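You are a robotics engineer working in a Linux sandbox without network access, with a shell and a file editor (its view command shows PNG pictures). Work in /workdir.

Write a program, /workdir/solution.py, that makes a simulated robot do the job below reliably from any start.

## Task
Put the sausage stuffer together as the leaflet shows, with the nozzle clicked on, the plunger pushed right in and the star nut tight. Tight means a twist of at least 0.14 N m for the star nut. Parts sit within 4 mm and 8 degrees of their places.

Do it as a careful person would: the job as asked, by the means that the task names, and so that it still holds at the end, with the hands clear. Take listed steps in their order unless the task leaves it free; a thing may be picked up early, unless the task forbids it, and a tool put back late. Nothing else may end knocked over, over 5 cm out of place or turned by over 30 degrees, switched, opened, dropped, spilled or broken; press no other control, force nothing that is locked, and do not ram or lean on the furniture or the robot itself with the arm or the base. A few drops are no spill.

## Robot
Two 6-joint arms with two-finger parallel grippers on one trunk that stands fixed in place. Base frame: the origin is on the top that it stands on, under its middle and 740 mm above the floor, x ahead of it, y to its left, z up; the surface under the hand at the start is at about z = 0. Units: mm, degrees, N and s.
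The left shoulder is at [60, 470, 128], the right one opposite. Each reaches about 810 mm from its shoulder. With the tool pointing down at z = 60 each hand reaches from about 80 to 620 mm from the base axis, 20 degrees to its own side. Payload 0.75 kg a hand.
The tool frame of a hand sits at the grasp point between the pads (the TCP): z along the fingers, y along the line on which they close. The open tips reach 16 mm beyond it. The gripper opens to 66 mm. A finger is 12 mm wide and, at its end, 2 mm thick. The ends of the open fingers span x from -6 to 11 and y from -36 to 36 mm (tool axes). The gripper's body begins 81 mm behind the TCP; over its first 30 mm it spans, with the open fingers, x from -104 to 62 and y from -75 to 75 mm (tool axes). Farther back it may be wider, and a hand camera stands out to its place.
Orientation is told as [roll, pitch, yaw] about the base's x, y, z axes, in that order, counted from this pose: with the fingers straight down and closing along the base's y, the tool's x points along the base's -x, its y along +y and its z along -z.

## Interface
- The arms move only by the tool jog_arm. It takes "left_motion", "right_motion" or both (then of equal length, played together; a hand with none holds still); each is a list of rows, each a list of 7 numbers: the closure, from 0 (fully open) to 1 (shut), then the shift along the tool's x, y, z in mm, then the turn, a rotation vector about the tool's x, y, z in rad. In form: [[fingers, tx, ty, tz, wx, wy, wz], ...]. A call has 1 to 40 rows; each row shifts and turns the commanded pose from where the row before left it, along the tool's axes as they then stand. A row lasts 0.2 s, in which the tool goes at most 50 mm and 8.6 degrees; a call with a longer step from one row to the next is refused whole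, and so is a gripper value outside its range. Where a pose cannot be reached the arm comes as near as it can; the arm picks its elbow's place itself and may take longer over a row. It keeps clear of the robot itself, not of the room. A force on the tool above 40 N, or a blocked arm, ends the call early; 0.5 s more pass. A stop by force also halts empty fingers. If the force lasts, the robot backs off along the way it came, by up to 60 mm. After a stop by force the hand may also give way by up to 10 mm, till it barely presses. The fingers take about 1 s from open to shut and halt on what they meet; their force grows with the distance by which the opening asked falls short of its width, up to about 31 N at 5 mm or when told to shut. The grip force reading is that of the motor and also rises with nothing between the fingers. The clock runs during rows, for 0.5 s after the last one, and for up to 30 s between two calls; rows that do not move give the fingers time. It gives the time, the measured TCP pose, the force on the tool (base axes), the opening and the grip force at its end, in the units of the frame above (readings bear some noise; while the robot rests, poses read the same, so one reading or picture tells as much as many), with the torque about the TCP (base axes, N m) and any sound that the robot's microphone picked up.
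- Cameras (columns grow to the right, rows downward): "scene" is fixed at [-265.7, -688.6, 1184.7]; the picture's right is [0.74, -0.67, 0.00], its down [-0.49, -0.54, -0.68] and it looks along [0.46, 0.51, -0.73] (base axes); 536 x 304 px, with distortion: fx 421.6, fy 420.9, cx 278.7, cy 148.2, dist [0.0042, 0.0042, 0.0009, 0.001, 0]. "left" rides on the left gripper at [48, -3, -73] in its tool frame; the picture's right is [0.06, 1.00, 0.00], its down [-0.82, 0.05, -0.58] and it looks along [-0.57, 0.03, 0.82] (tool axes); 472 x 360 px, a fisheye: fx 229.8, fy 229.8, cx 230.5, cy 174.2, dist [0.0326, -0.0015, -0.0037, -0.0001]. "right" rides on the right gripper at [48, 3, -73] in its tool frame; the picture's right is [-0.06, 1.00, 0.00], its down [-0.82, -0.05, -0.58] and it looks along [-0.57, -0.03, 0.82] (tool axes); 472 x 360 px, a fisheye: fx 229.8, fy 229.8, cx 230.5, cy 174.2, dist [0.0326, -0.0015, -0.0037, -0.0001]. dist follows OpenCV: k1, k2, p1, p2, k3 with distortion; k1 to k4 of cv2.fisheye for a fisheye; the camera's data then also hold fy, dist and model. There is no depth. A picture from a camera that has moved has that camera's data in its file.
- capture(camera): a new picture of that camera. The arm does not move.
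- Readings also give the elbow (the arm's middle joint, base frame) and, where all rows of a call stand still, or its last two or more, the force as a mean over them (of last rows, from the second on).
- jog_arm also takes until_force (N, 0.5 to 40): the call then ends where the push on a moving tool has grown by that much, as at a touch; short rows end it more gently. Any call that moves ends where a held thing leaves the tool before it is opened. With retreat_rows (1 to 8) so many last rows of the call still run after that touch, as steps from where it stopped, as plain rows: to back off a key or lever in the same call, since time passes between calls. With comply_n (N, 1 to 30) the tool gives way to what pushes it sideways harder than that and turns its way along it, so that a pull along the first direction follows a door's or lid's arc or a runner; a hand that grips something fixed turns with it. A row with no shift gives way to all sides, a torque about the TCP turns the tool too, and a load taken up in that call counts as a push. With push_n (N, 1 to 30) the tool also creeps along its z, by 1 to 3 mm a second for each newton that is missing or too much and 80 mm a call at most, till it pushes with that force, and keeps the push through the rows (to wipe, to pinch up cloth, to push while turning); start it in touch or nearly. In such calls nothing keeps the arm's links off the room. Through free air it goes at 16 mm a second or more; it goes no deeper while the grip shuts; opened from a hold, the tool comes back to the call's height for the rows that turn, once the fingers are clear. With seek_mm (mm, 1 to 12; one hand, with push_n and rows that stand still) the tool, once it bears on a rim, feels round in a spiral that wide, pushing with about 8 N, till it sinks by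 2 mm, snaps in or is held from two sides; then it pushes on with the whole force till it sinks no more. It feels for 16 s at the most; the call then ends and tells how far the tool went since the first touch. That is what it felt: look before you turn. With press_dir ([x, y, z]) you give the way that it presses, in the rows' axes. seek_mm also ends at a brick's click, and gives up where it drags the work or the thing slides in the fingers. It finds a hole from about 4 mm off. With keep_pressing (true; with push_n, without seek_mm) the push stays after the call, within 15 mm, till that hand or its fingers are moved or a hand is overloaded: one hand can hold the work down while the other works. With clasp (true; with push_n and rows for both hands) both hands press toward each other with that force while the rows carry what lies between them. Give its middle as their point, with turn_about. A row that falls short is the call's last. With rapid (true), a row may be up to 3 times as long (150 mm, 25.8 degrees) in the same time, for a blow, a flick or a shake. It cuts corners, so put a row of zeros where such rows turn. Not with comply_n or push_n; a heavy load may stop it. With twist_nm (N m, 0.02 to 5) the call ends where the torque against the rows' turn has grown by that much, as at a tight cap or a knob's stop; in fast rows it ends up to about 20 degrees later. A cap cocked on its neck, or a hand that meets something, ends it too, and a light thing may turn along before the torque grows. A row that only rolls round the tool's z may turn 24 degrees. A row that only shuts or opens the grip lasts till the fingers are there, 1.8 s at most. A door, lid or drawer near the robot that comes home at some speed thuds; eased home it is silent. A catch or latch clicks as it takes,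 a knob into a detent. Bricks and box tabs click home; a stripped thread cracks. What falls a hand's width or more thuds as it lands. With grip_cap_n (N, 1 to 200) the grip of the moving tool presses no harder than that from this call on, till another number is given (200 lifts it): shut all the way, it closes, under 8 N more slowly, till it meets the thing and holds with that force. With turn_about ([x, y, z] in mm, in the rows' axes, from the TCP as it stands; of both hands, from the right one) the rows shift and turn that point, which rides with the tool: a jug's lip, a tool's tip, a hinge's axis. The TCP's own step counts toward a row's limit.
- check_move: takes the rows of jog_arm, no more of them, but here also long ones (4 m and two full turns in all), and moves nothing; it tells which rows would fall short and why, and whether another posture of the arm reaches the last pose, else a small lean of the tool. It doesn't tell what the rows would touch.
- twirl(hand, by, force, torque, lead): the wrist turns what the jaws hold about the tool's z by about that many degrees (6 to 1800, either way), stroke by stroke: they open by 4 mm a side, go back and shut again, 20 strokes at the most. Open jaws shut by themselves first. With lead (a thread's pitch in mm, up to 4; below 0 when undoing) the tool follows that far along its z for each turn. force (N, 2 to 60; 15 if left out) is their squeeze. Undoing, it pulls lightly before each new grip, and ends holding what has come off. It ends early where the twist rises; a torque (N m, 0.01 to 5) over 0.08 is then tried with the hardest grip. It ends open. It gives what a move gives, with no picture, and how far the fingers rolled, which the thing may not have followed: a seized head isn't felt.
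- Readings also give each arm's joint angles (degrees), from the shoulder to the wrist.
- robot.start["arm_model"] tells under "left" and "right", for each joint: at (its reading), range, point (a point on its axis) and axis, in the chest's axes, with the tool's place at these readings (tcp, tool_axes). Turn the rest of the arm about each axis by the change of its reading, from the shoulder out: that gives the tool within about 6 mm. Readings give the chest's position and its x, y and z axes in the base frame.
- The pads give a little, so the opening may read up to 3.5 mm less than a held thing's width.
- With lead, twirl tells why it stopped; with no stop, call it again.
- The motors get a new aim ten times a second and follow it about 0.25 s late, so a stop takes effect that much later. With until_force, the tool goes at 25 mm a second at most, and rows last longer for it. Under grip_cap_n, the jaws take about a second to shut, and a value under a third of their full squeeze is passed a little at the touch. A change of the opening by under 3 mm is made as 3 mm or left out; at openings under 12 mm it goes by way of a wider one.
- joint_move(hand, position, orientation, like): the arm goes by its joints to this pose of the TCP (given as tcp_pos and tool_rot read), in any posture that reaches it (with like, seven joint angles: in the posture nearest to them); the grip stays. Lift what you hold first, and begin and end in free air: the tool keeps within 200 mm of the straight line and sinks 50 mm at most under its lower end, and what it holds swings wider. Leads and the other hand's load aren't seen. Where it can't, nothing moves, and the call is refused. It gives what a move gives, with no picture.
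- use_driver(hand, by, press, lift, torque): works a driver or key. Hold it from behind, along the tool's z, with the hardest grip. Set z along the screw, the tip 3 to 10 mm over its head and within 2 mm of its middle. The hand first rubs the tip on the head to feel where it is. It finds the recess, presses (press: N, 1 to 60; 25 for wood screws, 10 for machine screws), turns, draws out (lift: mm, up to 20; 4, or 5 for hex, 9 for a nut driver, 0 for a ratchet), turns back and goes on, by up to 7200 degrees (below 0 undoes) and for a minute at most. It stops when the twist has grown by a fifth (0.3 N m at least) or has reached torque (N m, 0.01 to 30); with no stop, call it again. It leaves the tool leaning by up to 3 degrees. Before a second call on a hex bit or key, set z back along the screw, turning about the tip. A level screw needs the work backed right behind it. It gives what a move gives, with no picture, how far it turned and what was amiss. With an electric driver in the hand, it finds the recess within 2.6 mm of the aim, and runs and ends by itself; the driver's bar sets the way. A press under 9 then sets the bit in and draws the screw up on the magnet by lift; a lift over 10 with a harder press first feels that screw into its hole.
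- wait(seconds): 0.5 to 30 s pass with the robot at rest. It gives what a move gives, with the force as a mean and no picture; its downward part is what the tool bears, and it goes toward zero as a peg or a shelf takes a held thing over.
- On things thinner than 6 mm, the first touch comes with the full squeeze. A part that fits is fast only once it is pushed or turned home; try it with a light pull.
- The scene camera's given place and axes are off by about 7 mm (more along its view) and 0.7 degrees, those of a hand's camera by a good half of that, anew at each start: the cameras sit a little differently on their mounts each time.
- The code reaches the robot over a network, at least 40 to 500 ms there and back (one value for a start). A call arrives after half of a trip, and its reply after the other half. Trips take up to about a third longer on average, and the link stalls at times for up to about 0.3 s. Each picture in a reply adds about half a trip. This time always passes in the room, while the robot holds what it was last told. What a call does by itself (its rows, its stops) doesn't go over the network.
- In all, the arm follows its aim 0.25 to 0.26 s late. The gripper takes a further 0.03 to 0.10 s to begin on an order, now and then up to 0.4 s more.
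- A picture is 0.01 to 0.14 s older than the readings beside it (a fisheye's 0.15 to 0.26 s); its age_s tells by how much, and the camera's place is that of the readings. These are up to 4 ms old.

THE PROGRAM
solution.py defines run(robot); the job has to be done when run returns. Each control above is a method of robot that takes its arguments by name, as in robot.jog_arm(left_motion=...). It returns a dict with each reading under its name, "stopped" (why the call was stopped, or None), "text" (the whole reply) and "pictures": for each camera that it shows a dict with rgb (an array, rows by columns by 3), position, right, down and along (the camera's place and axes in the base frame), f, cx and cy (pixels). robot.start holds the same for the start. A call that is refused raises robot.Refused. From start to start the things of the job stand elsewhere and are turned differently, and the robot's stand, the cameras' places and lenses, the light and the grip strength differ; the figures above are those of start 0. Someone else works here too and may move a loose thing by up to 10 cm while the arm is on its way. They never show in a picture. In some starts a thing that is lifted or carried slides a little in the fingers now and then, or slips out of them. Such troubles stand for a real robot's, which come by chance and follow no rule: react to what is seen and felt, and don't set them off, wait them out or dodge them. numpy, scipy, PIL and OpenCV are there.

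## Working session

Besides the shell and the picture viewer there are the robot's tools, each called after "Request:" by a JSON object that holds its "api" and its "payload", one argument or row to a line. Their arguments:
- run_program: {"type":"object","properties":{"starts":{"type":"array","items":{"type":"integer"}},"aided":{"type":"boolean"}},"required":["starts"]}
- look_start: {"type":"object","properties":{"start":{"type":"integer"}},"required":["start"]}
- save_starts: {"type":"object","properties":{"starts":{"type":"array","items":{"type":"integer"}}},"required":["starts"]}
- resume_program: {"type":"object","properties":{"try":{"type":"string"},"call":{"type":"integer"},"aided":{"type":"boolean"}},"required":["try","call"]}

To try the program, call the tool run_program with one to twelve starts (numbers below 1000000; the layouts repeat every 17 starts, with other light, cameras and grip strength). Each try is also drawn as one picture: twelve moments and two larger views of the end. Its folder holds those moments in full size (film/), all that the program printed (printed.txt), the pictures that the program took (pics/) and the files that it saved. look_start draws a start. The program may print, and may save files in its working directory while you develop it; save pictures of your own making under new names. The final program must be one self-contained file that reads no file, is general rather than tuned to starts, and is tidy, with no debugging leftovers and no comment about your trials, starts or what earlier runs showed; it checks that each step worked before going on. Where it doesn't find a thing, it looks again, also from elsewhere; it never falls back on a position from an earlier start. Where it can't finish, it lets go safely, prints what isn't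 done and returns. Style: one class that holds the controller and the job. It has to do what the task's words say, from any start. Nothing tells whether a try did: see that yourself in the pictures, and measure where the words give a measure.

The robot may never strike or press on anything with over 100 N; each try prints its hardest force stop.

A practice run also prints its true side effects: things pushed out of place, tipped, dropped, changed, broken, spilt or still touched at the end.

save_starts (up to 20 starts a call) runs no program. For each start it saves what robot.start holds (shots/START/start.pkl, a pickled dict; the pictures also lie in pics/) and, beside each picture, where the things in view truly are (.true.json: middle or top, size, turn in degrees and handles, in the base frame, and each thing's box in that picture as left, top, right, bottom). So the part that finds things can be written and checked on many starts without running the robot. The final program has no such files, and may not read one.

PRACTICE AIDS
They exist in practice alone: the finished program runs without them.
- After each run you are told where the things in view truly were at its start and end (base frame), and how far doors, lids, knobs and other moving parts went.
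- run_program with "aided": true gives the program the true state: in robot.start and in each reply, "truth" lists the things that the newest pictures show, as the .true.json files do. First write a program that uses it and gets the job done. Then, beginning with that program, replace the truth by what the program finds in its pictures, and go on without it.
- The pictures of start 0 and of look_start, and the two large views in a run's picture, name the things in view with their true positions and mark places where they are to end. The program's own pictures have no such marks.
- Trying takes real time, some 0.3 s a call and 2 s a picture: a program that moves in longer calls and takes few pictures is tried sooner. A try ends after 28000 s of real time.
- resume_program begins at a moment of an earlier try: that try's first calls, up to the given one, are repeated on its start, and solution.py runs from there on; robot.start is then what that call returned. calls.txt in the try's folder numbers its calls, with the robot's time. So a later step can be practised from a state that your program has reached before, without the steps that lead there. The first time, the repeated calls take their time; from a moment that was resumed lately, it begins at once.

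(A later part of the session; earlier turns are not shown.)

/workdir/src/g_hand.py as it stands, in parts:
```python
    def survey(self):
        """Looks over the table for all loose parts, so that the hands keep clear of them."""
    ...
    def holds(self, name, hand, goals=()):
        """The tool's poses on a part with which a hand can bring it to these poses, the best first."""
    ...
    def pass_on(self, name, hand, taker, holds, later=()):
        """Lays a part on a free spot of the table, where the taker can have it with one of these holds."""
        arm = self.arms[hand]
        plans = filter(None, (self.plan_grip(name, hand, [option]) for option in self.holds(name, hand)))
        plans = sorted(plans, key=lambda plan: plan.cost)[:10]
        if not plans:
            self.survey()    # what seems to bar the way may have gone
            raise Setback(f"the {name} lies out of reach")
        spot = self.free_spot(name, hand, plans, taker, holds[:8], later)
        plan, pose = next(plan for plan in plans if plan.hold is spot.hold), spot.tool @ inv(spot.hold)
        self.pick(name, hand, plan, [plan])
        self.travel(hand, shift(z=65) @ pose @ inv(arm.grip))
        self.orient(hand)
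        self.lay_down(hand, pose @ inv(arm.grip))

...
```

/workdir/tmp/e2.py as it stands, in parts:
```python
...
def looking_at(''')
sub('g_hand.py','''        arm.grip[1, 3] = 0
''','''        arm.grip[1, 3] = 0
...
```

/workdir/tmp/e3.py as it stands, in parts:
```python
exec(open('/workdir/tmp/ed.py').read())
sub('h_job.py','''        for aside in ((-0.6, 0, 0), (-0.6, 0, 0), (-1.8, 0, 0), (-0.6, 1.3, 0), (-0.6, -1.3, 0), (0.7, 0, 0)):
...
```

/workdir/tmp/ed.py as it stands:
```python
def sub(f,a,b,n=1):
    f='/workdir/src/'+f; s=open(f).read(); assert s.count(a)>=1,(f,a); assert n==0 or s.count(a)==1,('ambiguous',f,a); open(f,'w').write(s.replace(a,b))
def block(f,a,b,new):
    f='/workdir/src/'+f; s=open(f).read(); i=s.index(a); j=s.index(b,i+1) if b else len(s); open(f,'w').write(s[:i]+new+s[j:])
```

```bash
cd /workdir; cp -r src tmp/src_old11; python3 - <<'E'
exec(open('tmp/ed.py').read())
sub('g_hand.py','''        """Lays a part on a free spot of the table, where the taker can have it with one of these holds."""
''','''        """Lays a part on a free spot, where the taker can have it with one of these holds. If this hand cannot, the taker does."""
''')
sub('g_hand.py','''        if not plans:
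            self.survey()''','''        if not plans and hand != taker:
            return self.pass_on(name, taker, taker, holds, later)
        if not plans:
            self.survey()''')
E
python3 tmp/tidy.py; cp solution.py tmp/solution_069.py; sed -n 1,330p solution.py
```

```text
unused name __init__
lines 1872 longest 144
"""Puts the sausage stuffer together: barrel, nozzle, plunger, lever and star nut.

The parts are found by fitting outline models to the hand cameras' pictures. The stuffer's base
serves as the calibration target for both arms. Units are mm, degrees, N and s; poses are 4 x 4
matrices in the robot's base frame unless told otherwise.
"""
import itertools
from types import SimpleNamespace as Record

import cv2
import numpy as np
from scipy.spatial import ConvexHull
from scipy.spatial.transform import Rotation

X, Y, Z = np.eye(3)


# ---------------------------------------------------------------- poses

def frame(rotation=np.eye(3), origin=(0, 0, 0)):
    pose = np.eye(4)
    pose[:3, :3], pose[:3, 3] = rotation, origin
    return pose


def shift(x=0.0, y=0.0, z=0.0):
    return frame(origin=(x, y, z))


def twist(step):
    """The pose given by a shift and a rotation vector (rad)."""
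    return frame(cv2.Rodrigues(np.array(step[3:], float))[0], step[:3])


def untwist(pose):
    return np.r_[pose[:3, 3], Rotation.from_matrix(pose[:3, :3]).as_rotvec()]


def turn(axis, degrees):
    return twist(np.r_[0, 0, 0, axis * np.radians(degrees)])


def inv(pose):
    return frame(pose[:3, :3].T, -pose[:3, :3].T @ pose[:3, 3])


def apply(pose, points):
    return np.asarray(points, float) @ pose[:3, :3].T + pose[:3, 3]


def adjoint(pose):
    """Carries a small twist from the pose's own axes into those of its parent."""
    rotation = pose[:3, :3]
    return np.block([[rotation, np.cross(pose[:3, 3], rotation.T).T], [0 * rotation, rotation]])


def unit(vectors):
    return vectors / (np.linalg.norm(vectors, axis=-1, keepdims=True) + 1e-12)


def angle(first, second):
    return np.degrees(np.arccos(np.clip(unit(first) @ unit(second), -1, 1)))


def heading(vector):
    return np.degrees(np.arctan2(vector[1], vector[0]))


def tilt_of(pose):
    return angle(pose[:3, 2], Z)


def spread(mm, degrees):
    """The covariance of a twist with these deviations (one number, or one for each axis)."""
    return np.diag(np.r_[np.ones(3) * mm, np.ones(3) * np.radians(degrees)] ** 2)


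def between(first, second, share):
    return first @ twist(untwist(inv(first) @ second) * share)


# ---------------------------------------------------------------- shapes
# A shape has `edges` (samples: point, tangent and the normals of the two faces that meet there),
# `rings` (slices of round surfaces: centre, axis, radius, and the normal's axial and radial part),
# `skin` (points on both), `hulls` (the planes of its convex pieces) and `corners` (their points).

SAMPLE_STEP = 2.5


def shape(edges=(), rings=(), corners=()):
    edges, rings = np.array(edges, float).reshape(-1, 4, 3), np.array(rings, float).reshape(-1, 9)
    centre, axis, radius = rings[::2, :3], rings[::2, 3:6], rings[::2, 6:7]
    across = unit(np.cross(axis, (1, 2, 3)))
    skin = [edges[::2, 0]] + [centre + radius * (x * across + y * np.cross(axis, across)) for x, y, _ in circle(1)]
    return Record(edges=edges, rings=rings, skin=np.concatenate(skin), corners=list(corners),
                  hulls=[np.unique(ConvexHull(c).equations.round(6), axis=0) for c in corners])


def edge(start, end, first, second):
    count = max(1, round(np.linalg.norm(end - start) / SAMPLE_STEP))
    return [(start + (end - start) * (k + 0.5) / count, unit(end - start), first, second) for k in range(count)]


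def block(corners):
    """A convex solid with flat faces."""
    hull, edges = ConvexHull(corners), []
    for k, (face, neighbours) in enumerate(zip(hull.simplices, hull.neighbors)):
        for other in neighbours[neighbours > k]:
            normals = hull.equations[[k, other], :3]
            if angle(*normals) > 12:
                edges += edge(*hull.points[np.intersect1d(face, hull.simplices[other])], *normals)
    return shape(edges, corners=[hull.points])


def box(xs, ys, zs):
    return block(list(itertools.product(xs, ys, zs)))


def circle(radius, count=16):
    around = (np.arange(count) + 0.5) * 2 * np.pi / count
    return radius * np.c_[np.cos(around), np.sin(around), 0 * around]


def rim(outline, normal):
    """The mouth of a hole in a face with this normal."""
    outline = np.array(outline, float)
    return shape([e for start, end in zip(outline, np.roll(outline, -1, 0)) for e in edge(start, end, normal, normal)])


def lathe(*profile):
    """A round solid about z, from its (height, radius) pairs in rising order."""
    profile = np.array(profile, float)
    runs = np.diff(profile, axis=0)
    normals = unit(np.c_[-runs[:, 1], runs[:, 0]])
    edges, rings, corners = [], [], []
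    for (height, radius), first, second in zip(profile[1:], normals, normals[1:]):
        if angle(first, second) > 30:
            edges += [(radius * out + height * Z, np.cross(Z, out), first[0] * Z + first[1] * out, second[0] * Z + second[1] * out)
                      for out in circle(1, max(12, int(2 * np.pi * radius / SAMPLE_STEP)))]
    for start, run, normal in zip(profile, runs, normals):
        if normal[1] > 0.3:
            count = max(1, round(run[0] / SAMPLE_STEP))
            rings += [(0, 0, height, *Z, radius, *normal) for height, radius in start + np.outer(np.arange(count) + 0.5, run / count)]
            corners.append(np.concatenate([circle(radius) + height * Z for height, radius in (start, start + run)]))
    return shape(edges, rings, corners)


def moved(body, pose):
    edges, rings = body.edges @ pose[:3, :3].T, body.rings.copy()
    edges[:, 0] += pose[:3, 3]
    rings[:, :3], rings[:, 3:6] = apply(pose, rings[:, :3]), rings[:, 3:6] @ pose[:3, :3].T
    return shape(edges, rings, [apply(pose, c) for c in body.corners])


def gap(body, points):
    """About how far each point lies outside the shape; below zero inside."""
    return np.min([(points @ h[:, :3].T + h[:, 3]).max(1) for h in body.hulls], axis=0)


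def apart(firsts, seconds):
    """About how far apart two lists of (shape, pose) pairs are, up to 40 mm; below zero where they overlap."""
    least = 40.0
    for (body, pose), (other, place) in (*itertools.product(firsts, seconds), *itertools.product(seconds, firsts)):
        points, corners = apply(inv(pose) @ place, other.skin), np.concatenate(body.corners)
        near = ((points > corners.min(0) - max(least, 0)) & (points < corners.max(0) + max(least, 0))).all(1)
        if near.any():
            least = min(least, gap(body, points[near]).min())
    return least


def joined(*bodies, fused=False):
    """Several shapes as one. Fused ones show no edge where they touch."""
    edges = [b.edges[np.all([gap(o, b.edges[:, 0]) > 0.05 for o in bodies if o is not b], axis=0)] if fused else b.edges
             for b in bodies]
    return shape(np.concatenate(edges), np.concatenate([b.rings for b in bodies]), [c for b in bodies for c in b.corners])


def outline(body, eye):
    """The samples of a shape that show as edges from this point: points and tangents."""
    points, tangents, first, second = body.edges.transpose(1, 0, 2)
    sight = unit(eye - points)
    facing = np.maximum((first * sight).sum(1), (second * sight).sum(1)) > 0.02
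    found = [(points[facing], tangents[facing])]
    centre, axis, (radius, axial, radial) = body.rings[:, :3], body.rings[:, 3:6], body.rings[:, 6:].T[..., None]
    height = ((eye - centre) * axis).sum(1, keepdims=True)
    across = eye - centre - height * axis
    cosine = (radius - height * axial / radial) / np.linalg.norm(across, axis=1, keepdims=True)
    grazed = abs(cosine[:, 0]) < 0.98
    for side in (1, -1):
        out = cosine * unit(across) + side * np.sqrt(np.maximum(1 - cosine ** 2, 0)) * np.cross(axis, unit(across))
        found.append(((centre + radius * out)[grazed], (radial * axis - axial * out)[grazed]))
    return [np.concatenate(column) for column in zip(*found)]


def hidden(body, eye, points, margin):
    """Which of the points the shape, grown by the margin, hides from the eye."""
    result = np.zeros(len(points), bool)
    for hull in body.hulls:
        slope = (points - eye) @ hull[:, :3].T
        crossing = -(hull[:, :3] @ eye + hull[:, 3] - margin) / np.where(slope == 0, 1e-9, slope)
        enters = np.where(slope < 0, crossing, 0).max(1)
        leaves = np.where(slope >= 0, crossing, np.inf).min(1)
        result |= (enters < leaves) & (enters < 1)
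    return result


# ---------------------------------------------------------------- the things
# The base's x runs along the barrel toward the lever's post. Each long part has its x the same way
# as it lies on the base, but the lever, whose x runs from its hole to its handle.

ALONG_X = turn(Y, 90)
BASE_HEIGHT = 2.5    # of the board's lower edge over the table
BOARD_TOP, POST_TOP = 17.2, 72.4
BORE_Y, BORE_Z = -16.85, 65.2
STUD = np.array([128.0, 53.1, 91.7])    # its tip
PIN = np.array([92.6, 0.0, 0.0])    # on the plunger
HOLE = np.array([-110.5, 0.0, -3.0])    # in the lever, at its lower face
HUB = np.array([0.0, 0.0, -11.0])    # the nut's lower end
SLIDING = spread((6, 0.5, 0.5), (1.5, 0.3, 0.3))    # how far off the plunger may be in its guide
TIPPING = spread((1.5, 3, 4), (0.8, 3, 2))    # and the lever, which may tip over the guide's edge till the nut draws it down
TIGHT, FIRM = 0.14, 0.3    # N m: the least twist for the nut, and the one aimed at


def cradle(xs, ys, slot, floor, top, bevel):
    """A plate that stands on the board, with a slot about the barrel's axis."""
    ears = [block([(x, y, z) for x in xs for y, z in ((end, floor), (end, top), (BORE_Y + side * slot, floor),
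                                                      (BORE_Y + side * slot, top - bevel), (BORE_Y + side * (slot + bevel), top))])
            for side, end in zip((-1, 1), ys)]
    return joined(box(xs, ys, (BOARD_TOP, floor)), *ears, fused=True)


def finger(side):
    """A finger's hull in tool axes when the grip is shut."""
    corners = [(-1.3, 0, 16), (9.1, 0, 16), (-1.3, 1.5, 16), (9.1, 1.5, 16), (-6.5, 0, 0), (12, 0, 0),
               (-25, 7, -53), (19.5, 5.8, -38), (17, 21.7, -25), (27, 6.6, -56), (27, 28, -56), (-25, 24, -56),
               (-25, 8, -81), (-25, 30, -81), (27, 8, -81), (27, 30, -81)]
    return block(np.array(corners) * (1, side, 1))


def fingertips(width):
    """The ends of both fingers, as they show in the hand's own camera."""
    corners = [(x, y, 16) for x in (-1.3, 9.1) for y in (0, 0.2)]
    corners += [(-14.8, 3.4, -25), (-14.8, 8.4, -25), (16.3, 4.6, -25), (16.3, 21.7, -25)]
    tips = joined(*[block((corners + Y * width / 2) * (1, side, 1)) for side in (1, -1)])
    tips.edges = tips.edges[tips.edges[:, 0, 2] > -23]
    return tips


FINGERS = {side: finger(side) for side in (1, -1)}
GRIPPER_BODY = box((-40, 62), (-75, 75), (-200, -81))
WRIST = joined(box((-104, 62), (-75, 75), (-111, -81)), box((-50, 50), (-50, 50), (-230, -111)), box((35, 62), (-17, 17), (-81, -60)))
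TRUNK = lathe((0, 0), (0, 48), (70, 48), (70, 25), (500, 25), (500, 0))
SLOT = [(x, side * y, 0) for side in (1, -1) for x, y in ((-48.1, 4.9), (-17.2, 4.9), (-14.2, 1.8))[::side]]
PIN_SHAPE = moved(lathe((7.5, 3.85), (22.6, 3.85), (25.8, 2), (25.8, 0)), shift(*PIN))
SHAPES = {
    "base": joined(
        box((-161, 161), (-81.5, 81.4), (0, BOARD_TOP)),
        cradle((-135.75, -128.05), (-50.7, 17), 12.7, 53.5, 85.4, 3.9),
        cradle((-18.8, -11), (-60.65, 26.95), 28.8, 37.2, 77, 3.8),
        cradle((43.2, 55), (-78.8, 11), 8.9, 56.1, POST_TOP, 2.9),
        moved(lathe((BOARD_TOP, 0), (BOARD_TOP, 17.3), (22.7, 17.3), (22.7, 11.7), (POST_TOP, 11.7), (POST_TOP, 3.7),
                    (STUD[2] - 0.5, 3.7), (STUD[2] - 0.5, 0)), shift(*STUD[:2]))),
    "leaflet": joined(block([(x, y, z) for x in (-215, 215) for y, z in ((0, 0), (40, 0), (165, 268), (193, 250))]),
                      box((-215, 215), (40, 193), (0, 1))),
    "barrel": moved(joined(
        lathe((-78, 0), (-78, 10), (-76.3, 11.65), (-63.5, 11.65), (-63.5, 15), (-61.3, 15), (-61.3, 12), (-51.4, 12), (-51.4, 25.9),
              (-49.4, 27.9), (47.3, 27.9), (50.2, 33), (53.4, 33), (53.4, 27.9), (78, 27.9), (78, 0)),
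        rim(circle(8.8, 20) - 78 * Z, -Z), rim(circle(25, 60) + 78 * Z, Z)), ALONG_X),
    "nozzle": moved(lathe((-42.5, 0), (-42.5, 7.9), (-1.8, 9.4), (18.3, 16.95), (42.5, 16.95), (42.5, 0)), ALONG_X),
    "plunger": joined(
        moved(lathe((-108, 0), (-108, 19.4), (-104.3, 23.5), (-82, 23.5), (-82, 0)), ALONG_X),
        box((-82, 108), (-7.75, 7.75), (-7.5, 7.5)),
        PIN_SHAPE),
    "lever": joined(
        block([(x, side * y, z) for x, y in ((-124.5, 8.2), (-120.7, 12), (60, 12)) for side in (1, -1) for z in (-3, 3)]),
        box((60, 124.4), (-10.9, 10.9), (-5, 4.1)),
        *[rim(np.array(points) + side * 3 * Z, side * Z) for side in (1, -1) for points in (circle(4.7, 12) + HOLE * X, SLOT)]),
    "nut": joined(
        block([apply(turn(Z, 60 * k + side * 3.2), (17.05, 0, z)) for k in range(6) for side in (1, -1) for z in (-2.2, 10.1)]),
        lathe((HUB[2], 0), (HUB[2], 8.5), (-2.2, 8.5)), rim(circle(4.15, 10) + HUB, -Z)),
}
# For each part: the heights at which it is looked for (lying on the table, on its rest), its width in
# the grip, how far the fingers open for it, where along it and facing which way it is taken, how far
# the fingertips reach below its middle, the lean that suits the hand, its symmetry, and the share of
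# its edges that shows at least when it is held.
PARTS = {
    "barrel": Record(heights=(30, 41), width=55, gape=66, spots=(0,), facing=0, depth=10, lean=10,
                     round=True, sides=1, shows=0.5),
    "nozzle": Record(heights=(16, 30), width=33, gape=56, spots=(23,), facing=0, depth=7, lean=20,
                     round=True, sides=1, shows=0.6),
    "plunger": Record(heights=(18, 30), width=15, gape=40, spots=(15, 0, 28), facing=180, depth=11, lean=20,
                      round=False, sides=1, shows=0.45),
    "lever": Record(heights=(6, 18), width=23, gape=40, spots=(5, 15, -5, 25, -15, 35, -25, 50), facing=180, depth=4.3, lean=5,
                    round=False, sides=1, shows=0.6),
    "nut": Record(heights=(11,), width=31, gape=50, spots=(0,), facing=0, depth=5, lean=15,
                  round=False, sides=6, shows=0.4),
}
# These may fall the wrong way up. To roll one back: the point where it is taken, its width there, how far
# the fingers open for it, which ways the hand may face from the axis that it rolls about, and the share of
# its edges that shows at least in close views.
TOPPLERS = {
    "plunger": Record(point=(-93, 0, 0), width=46, gape=57, facings=(0, 180), shows=0.42),
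    "lever": Record(point=(40, 0, 0), width=6, gape=32, facings=(0, 180), shows=0.6),
    "nut": Record(point=(0, 0, 2.5), width=33, gape=52, facings=(90, -90), shows=0.42),
}
FALLEN = 32.0    # the tilt from which they count as fallen
REST_HEIGHT = 32.0    # the parts' rests have no model; none is higher than this


def lever_seat(pin):
    """Where the lever lies on the base when the plunger's pin stands at this point."""
    return shift(*STUD[:2], POST_TOP) @ turn(Z, heading(pin - STUD)) @ shift(*-HOLE)


SEATS = {"barrel": shift(-75.9, BORE_Y, BORE_Z), "nozzle": shift(-180.5, BORE_Y, BORE_Z), "plunger": shift(-16, BORE_Y, BORE_Z - 0.7),
         "nut": shift(*STUD[:2], POST_TOP + 6) @ shift(*-HUB)}
SEATS["lever"] = lever_seat(apply(SEATS["plunger"], PIN))


# ---------------------------------------------------------------- pictures

CHANNEL_WEIGHTS = np.float32([1, 2, 2])    # of brightness, redness and blueness


def project(view, points):
    """The pixels of points given in the camera's axes."""
    k = view.lens["dist"]
    radius = np.hypot(points[..., 0], points[..., 1]) + 1e-9
    off_axis = np.arctan2(radius, points[..., 2])
    square = np.minimum(off_axis, 1.45) ** 2
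```

Request:
{"api": "run_program", "payload": {
  "starts": [101,102,103,104,105,106,107,108]
}}

```text
start 101: the program ran to its end; ended at 1309 s after 887 calls; force stops 0; side effects: none; picture: runs/069_start101/film.png
truly, at the start (base frame, mm): stuffer barrel middle [198.0, 202.0, 42.0], turned 23.0 degrees; plunger middle [241.0, -41.0, 33.0], turned -67.0 degrees; stuffer lever middle [462.0, -177.0, 15.0], turned 37.0 degrees; sausage nozzle middle [298.0, 368.0, 30.0], turned -146.0 degrees; star nut middle [445.0, 368.0, 11.0], turned 71.0 degrees; plunger rest middle [238.0, -34.0, 14.0], turned -67.0 degrees; nozzle rest middle [295.0, 363.0, 13.0], turned -126.0 degrees; barrel rest middle [194.0, 203.0, 15.0], turned -67.0 degrees; lever rest middle [472.0, -216.0, 8.0], turned 171.0 degrees
truly, at the end (base frame, mm): stuffer barrel middle [419.0, 219.0, 68.0], turned -1.0 degrees; plunger middle [420.0, 158.0, 68.0], turned -90.0 degrees; stuffer lever middle [401.0, 81.0, 78.0], turned 143.0 degrees; sausage nozzle middle [419.0, 325.0, 68.0], turned -179.0 degrees; star nut middle [490.0, 15.0, 93.0], turned 143.0 degrees; nozzle rest middle [295.0, 363.0, 13.0], turned -126.0 degrees; barrel rest middle [195.0, 203.0, 15.0], turned -66.0 degrees; lever rest middle [472.0, -216.0, 8.0], turned 171.0 degrees
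The stuffer is put together.

start 102: the program ran to its end; ended at 1816 s after 1082 calls; force stops 0; side effects: none; picture: runs/069_start102/film.png
truly, at the start (base frame, mm): stuffer barrel middle [273.0, 259.0, 42.0], turned 10.0 degrees; plunger middle [308.0, -132.0, 33.0], turned -83.0 degrees; stuffer lever middle [570.0, -306.0, 8.0], turned -90.0 degrees; sausage nozzle middle [446.0, 379.0, 30.0], turned -141.0 degrees; star nut middle [448.0, 276.0, 11.0], turned 154.0 degrees; barrel rest middle [269.0, 260.0, 15.0], turned -80.0 degrees; plunger rest middle [307.0, -124.0, 14.0], turned -83.0 degrees; nozzle rest middle [444.0, 374.0, 13.0], turned -121.0 degrees; leaflet middle [703.0, 117.0, 133.0], turned -89.0 degrees; lever rest middle [561.0, -272.0, 8.0], turned 180.0 degrees
truly, at the end (base frame, mm): stuffer barrel middle [420.0, 119.0, 68.0], turned -1.0 degrees; plunger middle [420.0, 34.0, 69.0], turned -91.0 degrees; stuffer lever middle [385.0, -47.0, 77.0], turned 160.0 degrees; sausage nozzle middle [421.0, 225.0, 68.0], turned -8.0 degrees; star nut middle [490.0, -85.0, 93.0], turned 33.0 degrees; nozzle rest middle [444.0, 374.0, 13.0], turned -121.0 degrees; barrel rest middle [269.0, 260.0, 15.0], turned -80.0 degrees; lever rest middle [561.0, -272.0, 8.0], turned 180.0 degrees; plunger rest middle [305.0, -125.0, 14.0], turned -84.0 degrees
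Setback while moving the nut aside: the nut has moved
Setback while checking lever and plunger again: the lever does not sit in its place
Setback while checking lever and plunger again: the lever does not sit in its place
Setback while checking lever and plunger again: the lever does not sit in its place
Setback while checking lever and plunger again: the lever does not sit in its place
Setback while checking lever and plunger again: the lever does not sit in its place
Setback while checking lever and plunger again: the lever does not sit in its place
Setback while checking lever and plunger again: the lever does not sit in its place
Setback while checking lever and plunger again: the lever does not sit in its place
Setback while checking lever and plunger again: the lever does not sit in its place
Setback while checking lever and plunger again: the lever does not sit in its place
Not done: checking lever and plunger again

start 103: the program ran to its end; ended at 1411 s after 865 calls; force stops 0; side effects: none; picture: runs/069_start103/film.png
truly, at the start (base frame, mm): stuffer barrel middle [238.0, 155.0, 42.0], turned 30.0 degrees; plunger middle [207.0, -64.0, 33.0], turned -109.0 degrees; stuffer lever middle [388.0, -239.0, 8.0], turned -69.0 degrees; sausage nozzle middle [289.0, 354.0, 30.0], turned -108.0 degrees; star nut middle [447.0, 273.0, 11.0], turned 78.0 degrees; plunger rest middle [210.0, -57.0, 14.0], turned -109.0 degrees; nozzle rest middle [289.0, 348.0, 13.0], turned -88.0 degrees; barrel rest middle [234.0, 155.0, 15.0], turned -60.0 degrees; lever rest middle [411.0, -235.0, 8.0], turned -169.0 degrees
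truly, at the end (base frame, mm): stuffer barrel middle [420.0, 119.0, 68.0], turned -1.0 degrees; plunger middle [421.0, 58.0, 68.0], turned -90.0 degrees; stuffer lever middle [401.0, -18.0, 78.0], turned 143.0 degrees; sausage nozzle middle [420.0, 225.0, 68.0], turned -179.0 degrees; star nut middle [490.0, -85.0, 93.0], turned -33.0 degrees; nozzle rest middle [290.0, 348.0, 13.0], turned -87.0 degrees; lever rest middle [411.0, -235.0, 8.0], turned -169.0 degrees; barrel rest middle [234.0, 155.0, 15.0], turned -59.0 degrees
The stuffer is put together.

start 104: the program ran to its end; ended at 1284 s after 937 calls; force stops 0; side effects: none; picture: runs/069_start104/film.png
truly, at the start (base frame, mm): stuffer barrel middle [192.0, 253.0, 42.0], turned 30.0 degrees; plunger middle [279.0, -96.0, 33.0], turned -53.0 degrees; stuffer lever middle [455.0, -230.0, 8.0], turned -106.0 degrees; sausage nozzle middle [327.0, 401.0, 30.0], turned -75.0 degrees; star nut middle [550.0, 393.0, 11.0], turned -100.0 degrees; nozzle rest middle [330.0, 397.0, 13.0], turned -55.0 degrees; barrel rest middle [188.0, 253.0, 15.0], turned -60.0 degrees; leaflet middle [691.0, 198.0, 133.0], turned -92.0 degrees
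truly, at the end (base frame, mm): stuffer barrel middle [420.0, 219.0, 68.0], turned -1.0 degrees; plunger middle [420.0, 159.0, 68.0], turned -90.0 degrees; stuffer lever middle [401.0, 81.0, 78.0], turned 143.0 degrees; sausage nozzle middle [419.0, 325.0, 68.0], turned -178.0 degrees; star nut middle [490.0, 15.0, 93.0], turned -91.0 degrees; nozzle rest middle [330.0, 397.0, 13.0], turned -55.0 degrees; barrel rest middle [189.0, 253.0, 15.0], turned -60.0 degrees; lever rest middle [495.0, -181.0, 8.0], turned -160.0 degrees; plunger rest middle [274.0, -91.0, 14.0], turned -54.0 degrees
The stuffer is put together.

start 105: the program ran to its end; ended at 1333 s after 884 calls; force stops 0; side effects: none; picture: runs/069_start105/film.png
truly, at the start (base frame, mm): stuffer barrel middle [271.0, 120.0, 42.0], turned 2.0 degrees; plunger middle [296.0, -127.0, 33.0], turned -96.0 degrees; stuffer lever middle [434.0, -319.0, 6.0], turned 108.0 degrees; sausage nozzle middle [367.0, 385.0, 30.0], turned -99.0 degrees; star nut middle [489.0, 254.0, 11.0], turned -128.0 degrees; plunger rest middle [297.0, -119.0, 14.0], turned -96.0 degrees; barrel rest middle [267.0, 121.0, 15.0], turned -88.0 degrees; nozzle rest middle [368.0, 380.0, 13.0], turned -79.0 degrees; lever rest middle [546.0, -272.0, 8.0], turned 175.0 degrees; leaflet middle [681.0, 48.0, 133.0], turned -81.0 degrees
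truly, at the end (base frame, mm): stuffer barrel middle [419.0, 119.0, 68.0], turned -1.0 degrees; plunger middle [420.0, 58.0, 68.0], turned -90.0 degrees; stuffer lever middle [400.0, -19.0, 78.0], turned 143.0 degrees; sausage nozzle middle [419.0, 225.0, 68.0], turned -175.0 degrees; star nut middle [490.0, -85.0, 93.0], turned 91.0 degrees; nozzle rest middle [368.0, 380.0, 13.0], turned -79.0 degrees; lever rest middle [546.0, -272.0, 8.0], turned 175.0 degrees; barrel rest middle [268.0, 121.0, 15.0], turned -88.0 degrees; plunger rest middle [294.0, -119.0, 14.0], turned -97.0 degrees
The stuffer is put together.

start 106: the program ran to its end; ended at 1377 s after 911 calls; force stops 0; side effects: none; picture: runs/069_start106/film.png
truly, at the start (base frame, mm): stuffer barrel middle [100.0, 159.0, 42.0], turned 22.0 degrees; plunger middle [123.0, -172.0, 33.0], turned -117.0 degrees; stuffer lever middle [394.0, -205.0, 6.0], turned -175.0 degrees; sausage nozzle middle [195.0, 370.0, 30.0], turned -108.0 degrees; star nut middle [376.0, 300.0, 11.0], turned 18.0 degrees; nozzle rest middle [195.0, 364.0, 13.0], turned -88.0 degrees; plunger rest middle [126.0, -165.0, 14.0], turned -117.0 degrees; leaflet middle [608.0, 157.0, 133.0], turned -90.0 degrees; barrel rest middle [96.0, 159.0, 15.0], turned -68.0 degrees; lever rest middle [380.0, -290.0, 8.0], turned 180.0 degrees; meat basin middle [580.0, 580.0, 36.0], turned -90.0 degrees
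truly, at the end (base frame, mm): stuffer barrel middle [319.0, 119.0, 68.0], turned -179.0 degrees; plunger middle [320.0, 57.0, 68.0], turned -90.0 degrees; stuffer lever middle [302.0, -20.0, 78.0], turned 143.0 degrees; sausage nozzle middle [319.0, 225.0, 68.0], turned 0.0 degrees; star nut middle [390.0, -85.0, 93.0], turned 40.0 degrees; nozzle rest middle [194.0, 363.0, 13.0], turned -93.0 degrees; lever rest middle [380.0, -290.0, 8.0], turned 180.0 degrees; meat basin middle [580.0, 580.0, 36.0], turned -90.0 degrees; plunger rest middle [125.0, -164.0, 14.0], turned -118.0 degrees; barrel rest middle [96.0, 160.0, 15.0], turned -68.0 degrees; leaflet middle [608.0, 157.0, 133.0], turned -90.0 degrees
Setback while clicking the nozzle on: stopped in row 11 (left hand): the held thing left the tool; the commanded pose is now the measured one
Setback while starting the nut: the nut has moved
The stuffer is put together.

start 107: the program ran to its end; ended at 1640 s after 933 calls; force stops 0; side effects: none; picture: runs/069_start107/film.png
truly, at the start (base frame, mm): stuffer barrel middle [147.0, 215.0, 42.0], turned 33.0 degrees; plunger middle [250.0, -101.0, 33.0], turned -94.0 degrees; stuffer lever middle [415.0, -196.0, 8.0], turned 88.0 degrees; sausage nozzle middle [243.0, 424.0, 30.0], turned -145.0 degrees; star nut middle [377.0, 412.0, 11.0], turned -124.0 degrees; nozzle rest middle [239.0, 419.0, 13.0], turned -125.0 degrees; barrel rest middle [143.0, 215.0, 15.0], turned -57.0 degrees; leaflet middle [589.0, 257.0, 133.0], turned -82.0 degrees; lever rest middle [430.0, -240.0, 8.0], turned -180.0 degrees
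truly, at the end (base frame, mm): stuffer barrel middle [369.0, 169.0, 68.0], turned -1.0 degrees; plunger middle [370.0, 109.0, 68.0], turned -90.0 degrees; stuffer lever middle [351.0, 31.0, 78.0], turned 143.0 degrees; sausage nozzle middle [368.0, 276.0, 68.0], turned -174.0 degrees; star nut middle [440.0, -35.0, 93.0], turned 156.0 degrees; nozzle rest middle [239.0, 418.0, 13.0], turned -131.0 degrees; lever rest middle [430.0, -240.0, 8.0], turned 180.0 degrees; barrel rest middle [143.0, 215.0, 15.0], turned -57.0 degrees; leaflet middle [589.0, 257.0, 133.0], turned -82.0 degrees; plunger rest middle [248.0, -94.0, 14.0], turned -94.0 degrees
Setback while moving the nut aside: the nut has moved
The stuffer is put together.

start 108: the program ran to its end; ended at 1450 s after 953 calls; force stops 0; side effects: none; picture: runs/069_start108/film.png
truly, at the start (base frame, mm): stuffer barrel middle [224.0, 174.0, 42.0], turned 21.0 degrees; plunger middle [223.0, -130.0, 33.0], turned -115.0 degrees; stuffer lever middle [480.0, -390.0, 8.0], turned -141.0 degrees; sausage nozzle middle [268.0, 372.0, 30.0], turned -141.0 degrees; star nut middle [458.0, 276.0, 11.0], turned 172.0 degrees; barrel rest middle [220.0, 174.0, 15.0], turned -69.0 degrees; plunger rest middle [226.0, -123.0, 14.0], turned -115.0 degrees; nozzle rest middle [265.0, 367.0, 13.0], turned -121.0 degrees; leaflet middle [662.0, 73.0, 133.0], turned -83.0 degrees
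truly, at the end (base frame, mm): stuffer barrel middle [419.0, 119.0, 68.0], turned -1.0 degrees; plunger middle [419.0, 58.0, 68.0], turned -90.0 degrees; stuffer lever middle [399.0, -21.0, 78.0], turned 144.0 degrees; sausage nozzle middle [419.0, 225.0, 68.0], turned 15.0 degrees; star nut middle [490.0, -85.0, 93.0], turned -20.0 degrees; nozzle rest middle [264.0, 368.0, 13.0], turned -122.0 degrees; barrel rest middle [220.0, 174.0, 15.0], turned -69.0 degrees; lever rest middle [551.0, -314.0, 8.0], turned -167.0 degrees; plunger rest middle [226.0, -123.0, 14.0], turned -115.0 degrees
Setback while seating the barrel: the barrel's collar rests on the cradle
The stuffer is put together.
```

```bash
cd /workdir; ls runs/069_start102 | head; ls runs/069_start102/pics | wc -l; cat tmp/pv.py; head -5 runs/069_start102/calls.txt; grep -n capture runs/069_start102/calls.txt | awk '{print $1,$2,$3,$4,$5,$6}' | tail -75 | tr '\n' ';' | cut -c1-4000
```

```text
calls.txt
film
film.png
pics
printed.txt
solution.py
376
# usage: pv.py [-c cols] run t0 t1 [step] : montage of the program's pictures taken between these robot times
import sys,glob,cv2,numpy as np,re
a=sys.argv[1:]; cols=4; s=1.0
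while a[0][0]=='-':
    if a[0]=='-c': cols=int(a[1])
    if a[0]=='-s': s=float(a[1])
    a=a[2:]
run=f'/workdir/runs/{a[0]}'
caps=[(int(l.split()[0]),float(l.split()[1])) for l in open(run+'/calls.txt') if 'capture' in l]
pics=sorted(glob.glob(run+'/pics/*.png'),key=lambda p:int(re.search(r'/(\d+)_',p.split('pics')[1]).group(1)))
pics=pics[len(pics)-len(caps):]
if ',' in a[1]: want=[int(x) for x in a[1].split(',') if x]; sel=[(c,p) for c,p in zip(caps,pics) if c[0] in want]
else: sel=[(c,p) for c,p in zip(caps,pics) if float(a[1])<=c[1]<=float(a[2])][::int(a[3]) if len(a)>3 else 1]
ims=[]
for c,p in sel:
    im=cv2.resize(cv2.imread(p),None,fx=s,fy=s,interpolation=cv2.INTER_AREA if s<1 else cv2.INTER_CUBIC); cv2.putText(im,'%d %ds %s'%(c[0],c[1],p.split('_')[-1][0]),(5,18),0,.55,(0,255,255),2); ims.append(im)
while len(ims)%cols: ims.append(ims[0]*0)
cv2.imwrite('/workdir/tmp/a.png',np.vstack([np.hstack(ims[i:i+cols]) for i in range(0,len(ims),cols)])); print(len(sel),len(caps),len(pics))
1 3.2 s jog_arm
2 8.2 s jog_arm
3 12.1 s jog_arm
4 13.3 s wait
5 13.4 s capture
583:583 913.4 s capture  ;589:589 922.1 s capture  ;591:591 923.8 s capture  ;596:596 934.8 s capture  ;599:599 940.5 s capture  ;602:602 946.4 s capture  ;606:606 957.1 s capture  ;611:611 962.6 s capture  ;614:614 965.8 s capture  ;619:619 972.1 s capture  ;622:622 979.6 s capture  ;628:628 990.6 s capture  ;630:630 992.2 s capture  ;638:638 999.8 s capture  ;640:640 1001.4 s capture  ;649:649 1009.7 s capture  ;651:651 1011.3 s capture  ;659:659 1018.5 s capture  ;661:661 1020.1 s capture  ;687:687 1043.3 s capture  ;689:689 1044.9 s capture  ;696:696 1058.6 s capture  ;698:698 1060.2 s capture  ;702:702 1072.2 s capture  ;708:708 1086.0 s capture  ;725:725 1128.4 s capture  ;741:741 1169.3 s capture  ;758:758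 1211.2 s capture  ;774:774 1253.6 s capture  ;788:788 1293.2 s capture  ;806:806 1337.0 s capture  ;826:826 1382.1 s capture  ;865:865 1442.8 s capture  ;902:902 1497.1 s capture  ;906:906 1506.7 s capture  ;910:910 1516.8 s capture  ;913:913 1522.5 s capture  ;916:916 1528.7 s capture  ;919:919 1534.3 s capture  ;928:928 1547.5 s capture  ;931:931 1553.2 s capture  ;934:934 1559.2 s capture  ;937:937 1565.6 s capture  ;946:946 1578.7 s capture  ;949:949 1583.8 s capture  ;952:952 1589.3 s capture  ;955:955 1594.8 s capture  ;964:964 1608.3 s capture  ;967:967 1614.6 s capture  ;970:970 1621.3 s capture  ;973:973 1627.8 s capture  ;982:982 1641.2 s capture  ;985:985 1647.1 s capture  ;988:988 1653.3 s capture  ;991:991 1659.3 s capture  ;1000:1000 1672.6 s capture  ;1003:1003 1679.1 s capture  ;1006:1006 1685.2 s capture  ;1009:1009 1690.9 s capture  ;1018:1018 1703.6 s capture  ;1021:1021 1708.5 s capture  ;1024:1024 1714.3 s capture  ;1027:1027 1720.4 s capture  ;1036:1036 1734.1 s capture  ;1039:1039 1739.8 s capture  ;1042:1042 1745.8 s capture  ;1045:1045 1752.3 s capture  ;1054:1054 1765.4 s capture  ;1057:1057 1770.9 s capture  ;1060:1060 1776.7 s capture  ;1063:1063 1781.8 s capture  ;1072:1072 1794.4 s capture  ;1075:1075 1799.7 s capture  ;1078:1078 1804.9 s capture  ;1081:1081 1810.2 s capture  ;
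```

View /workdir/runs/069_start102/film.png

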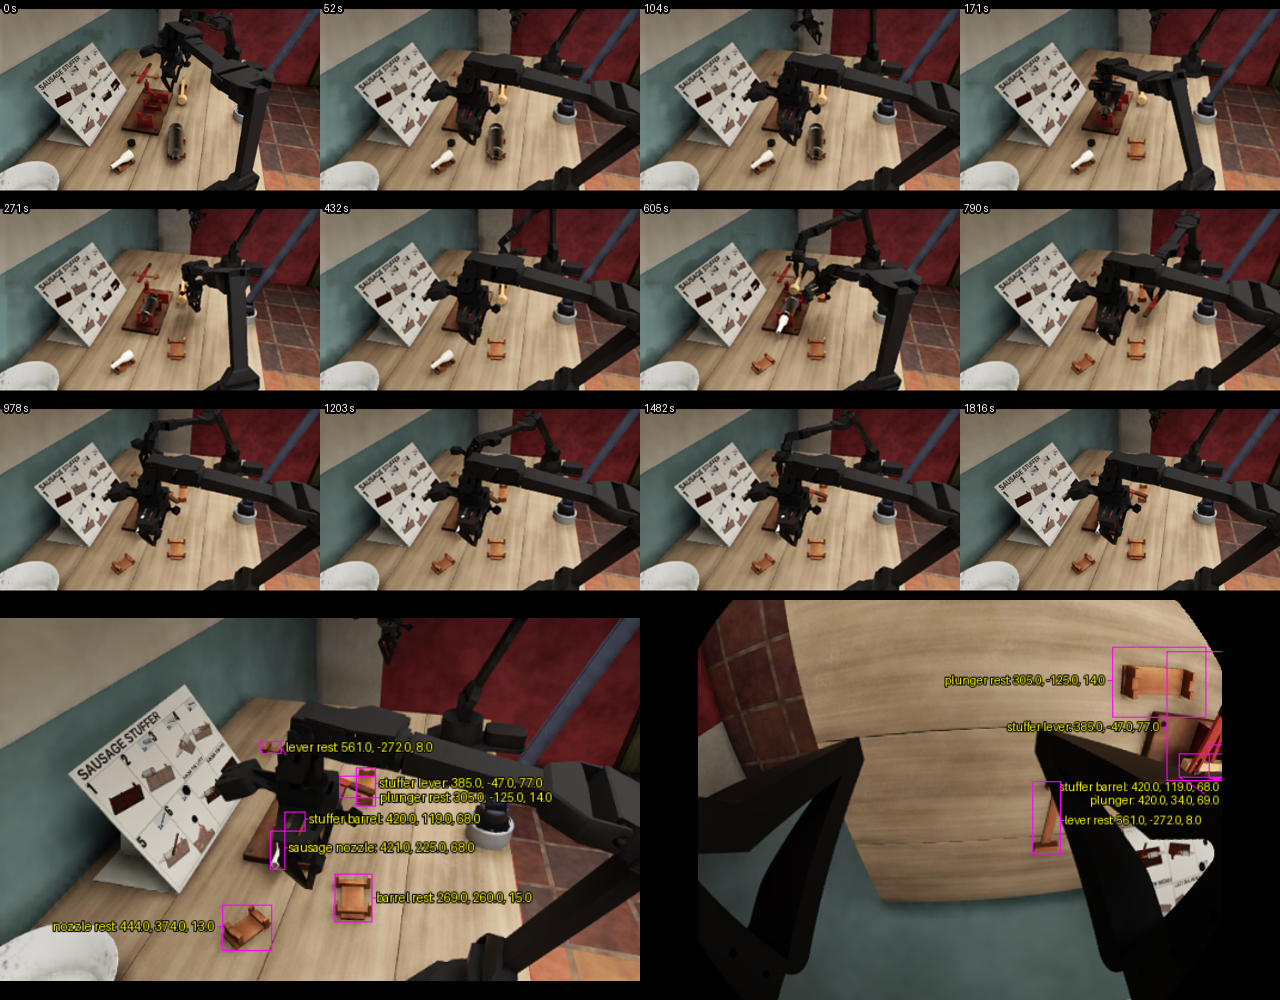

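```bash
cd /workdir; python3 tmp/pv.py -c 4 -s 0.85 069_start102 589,591,596,599,689,696,702,708,725,741,758,774,788,806,826,865,902,910,913,916
```

```text
20 185 185
```

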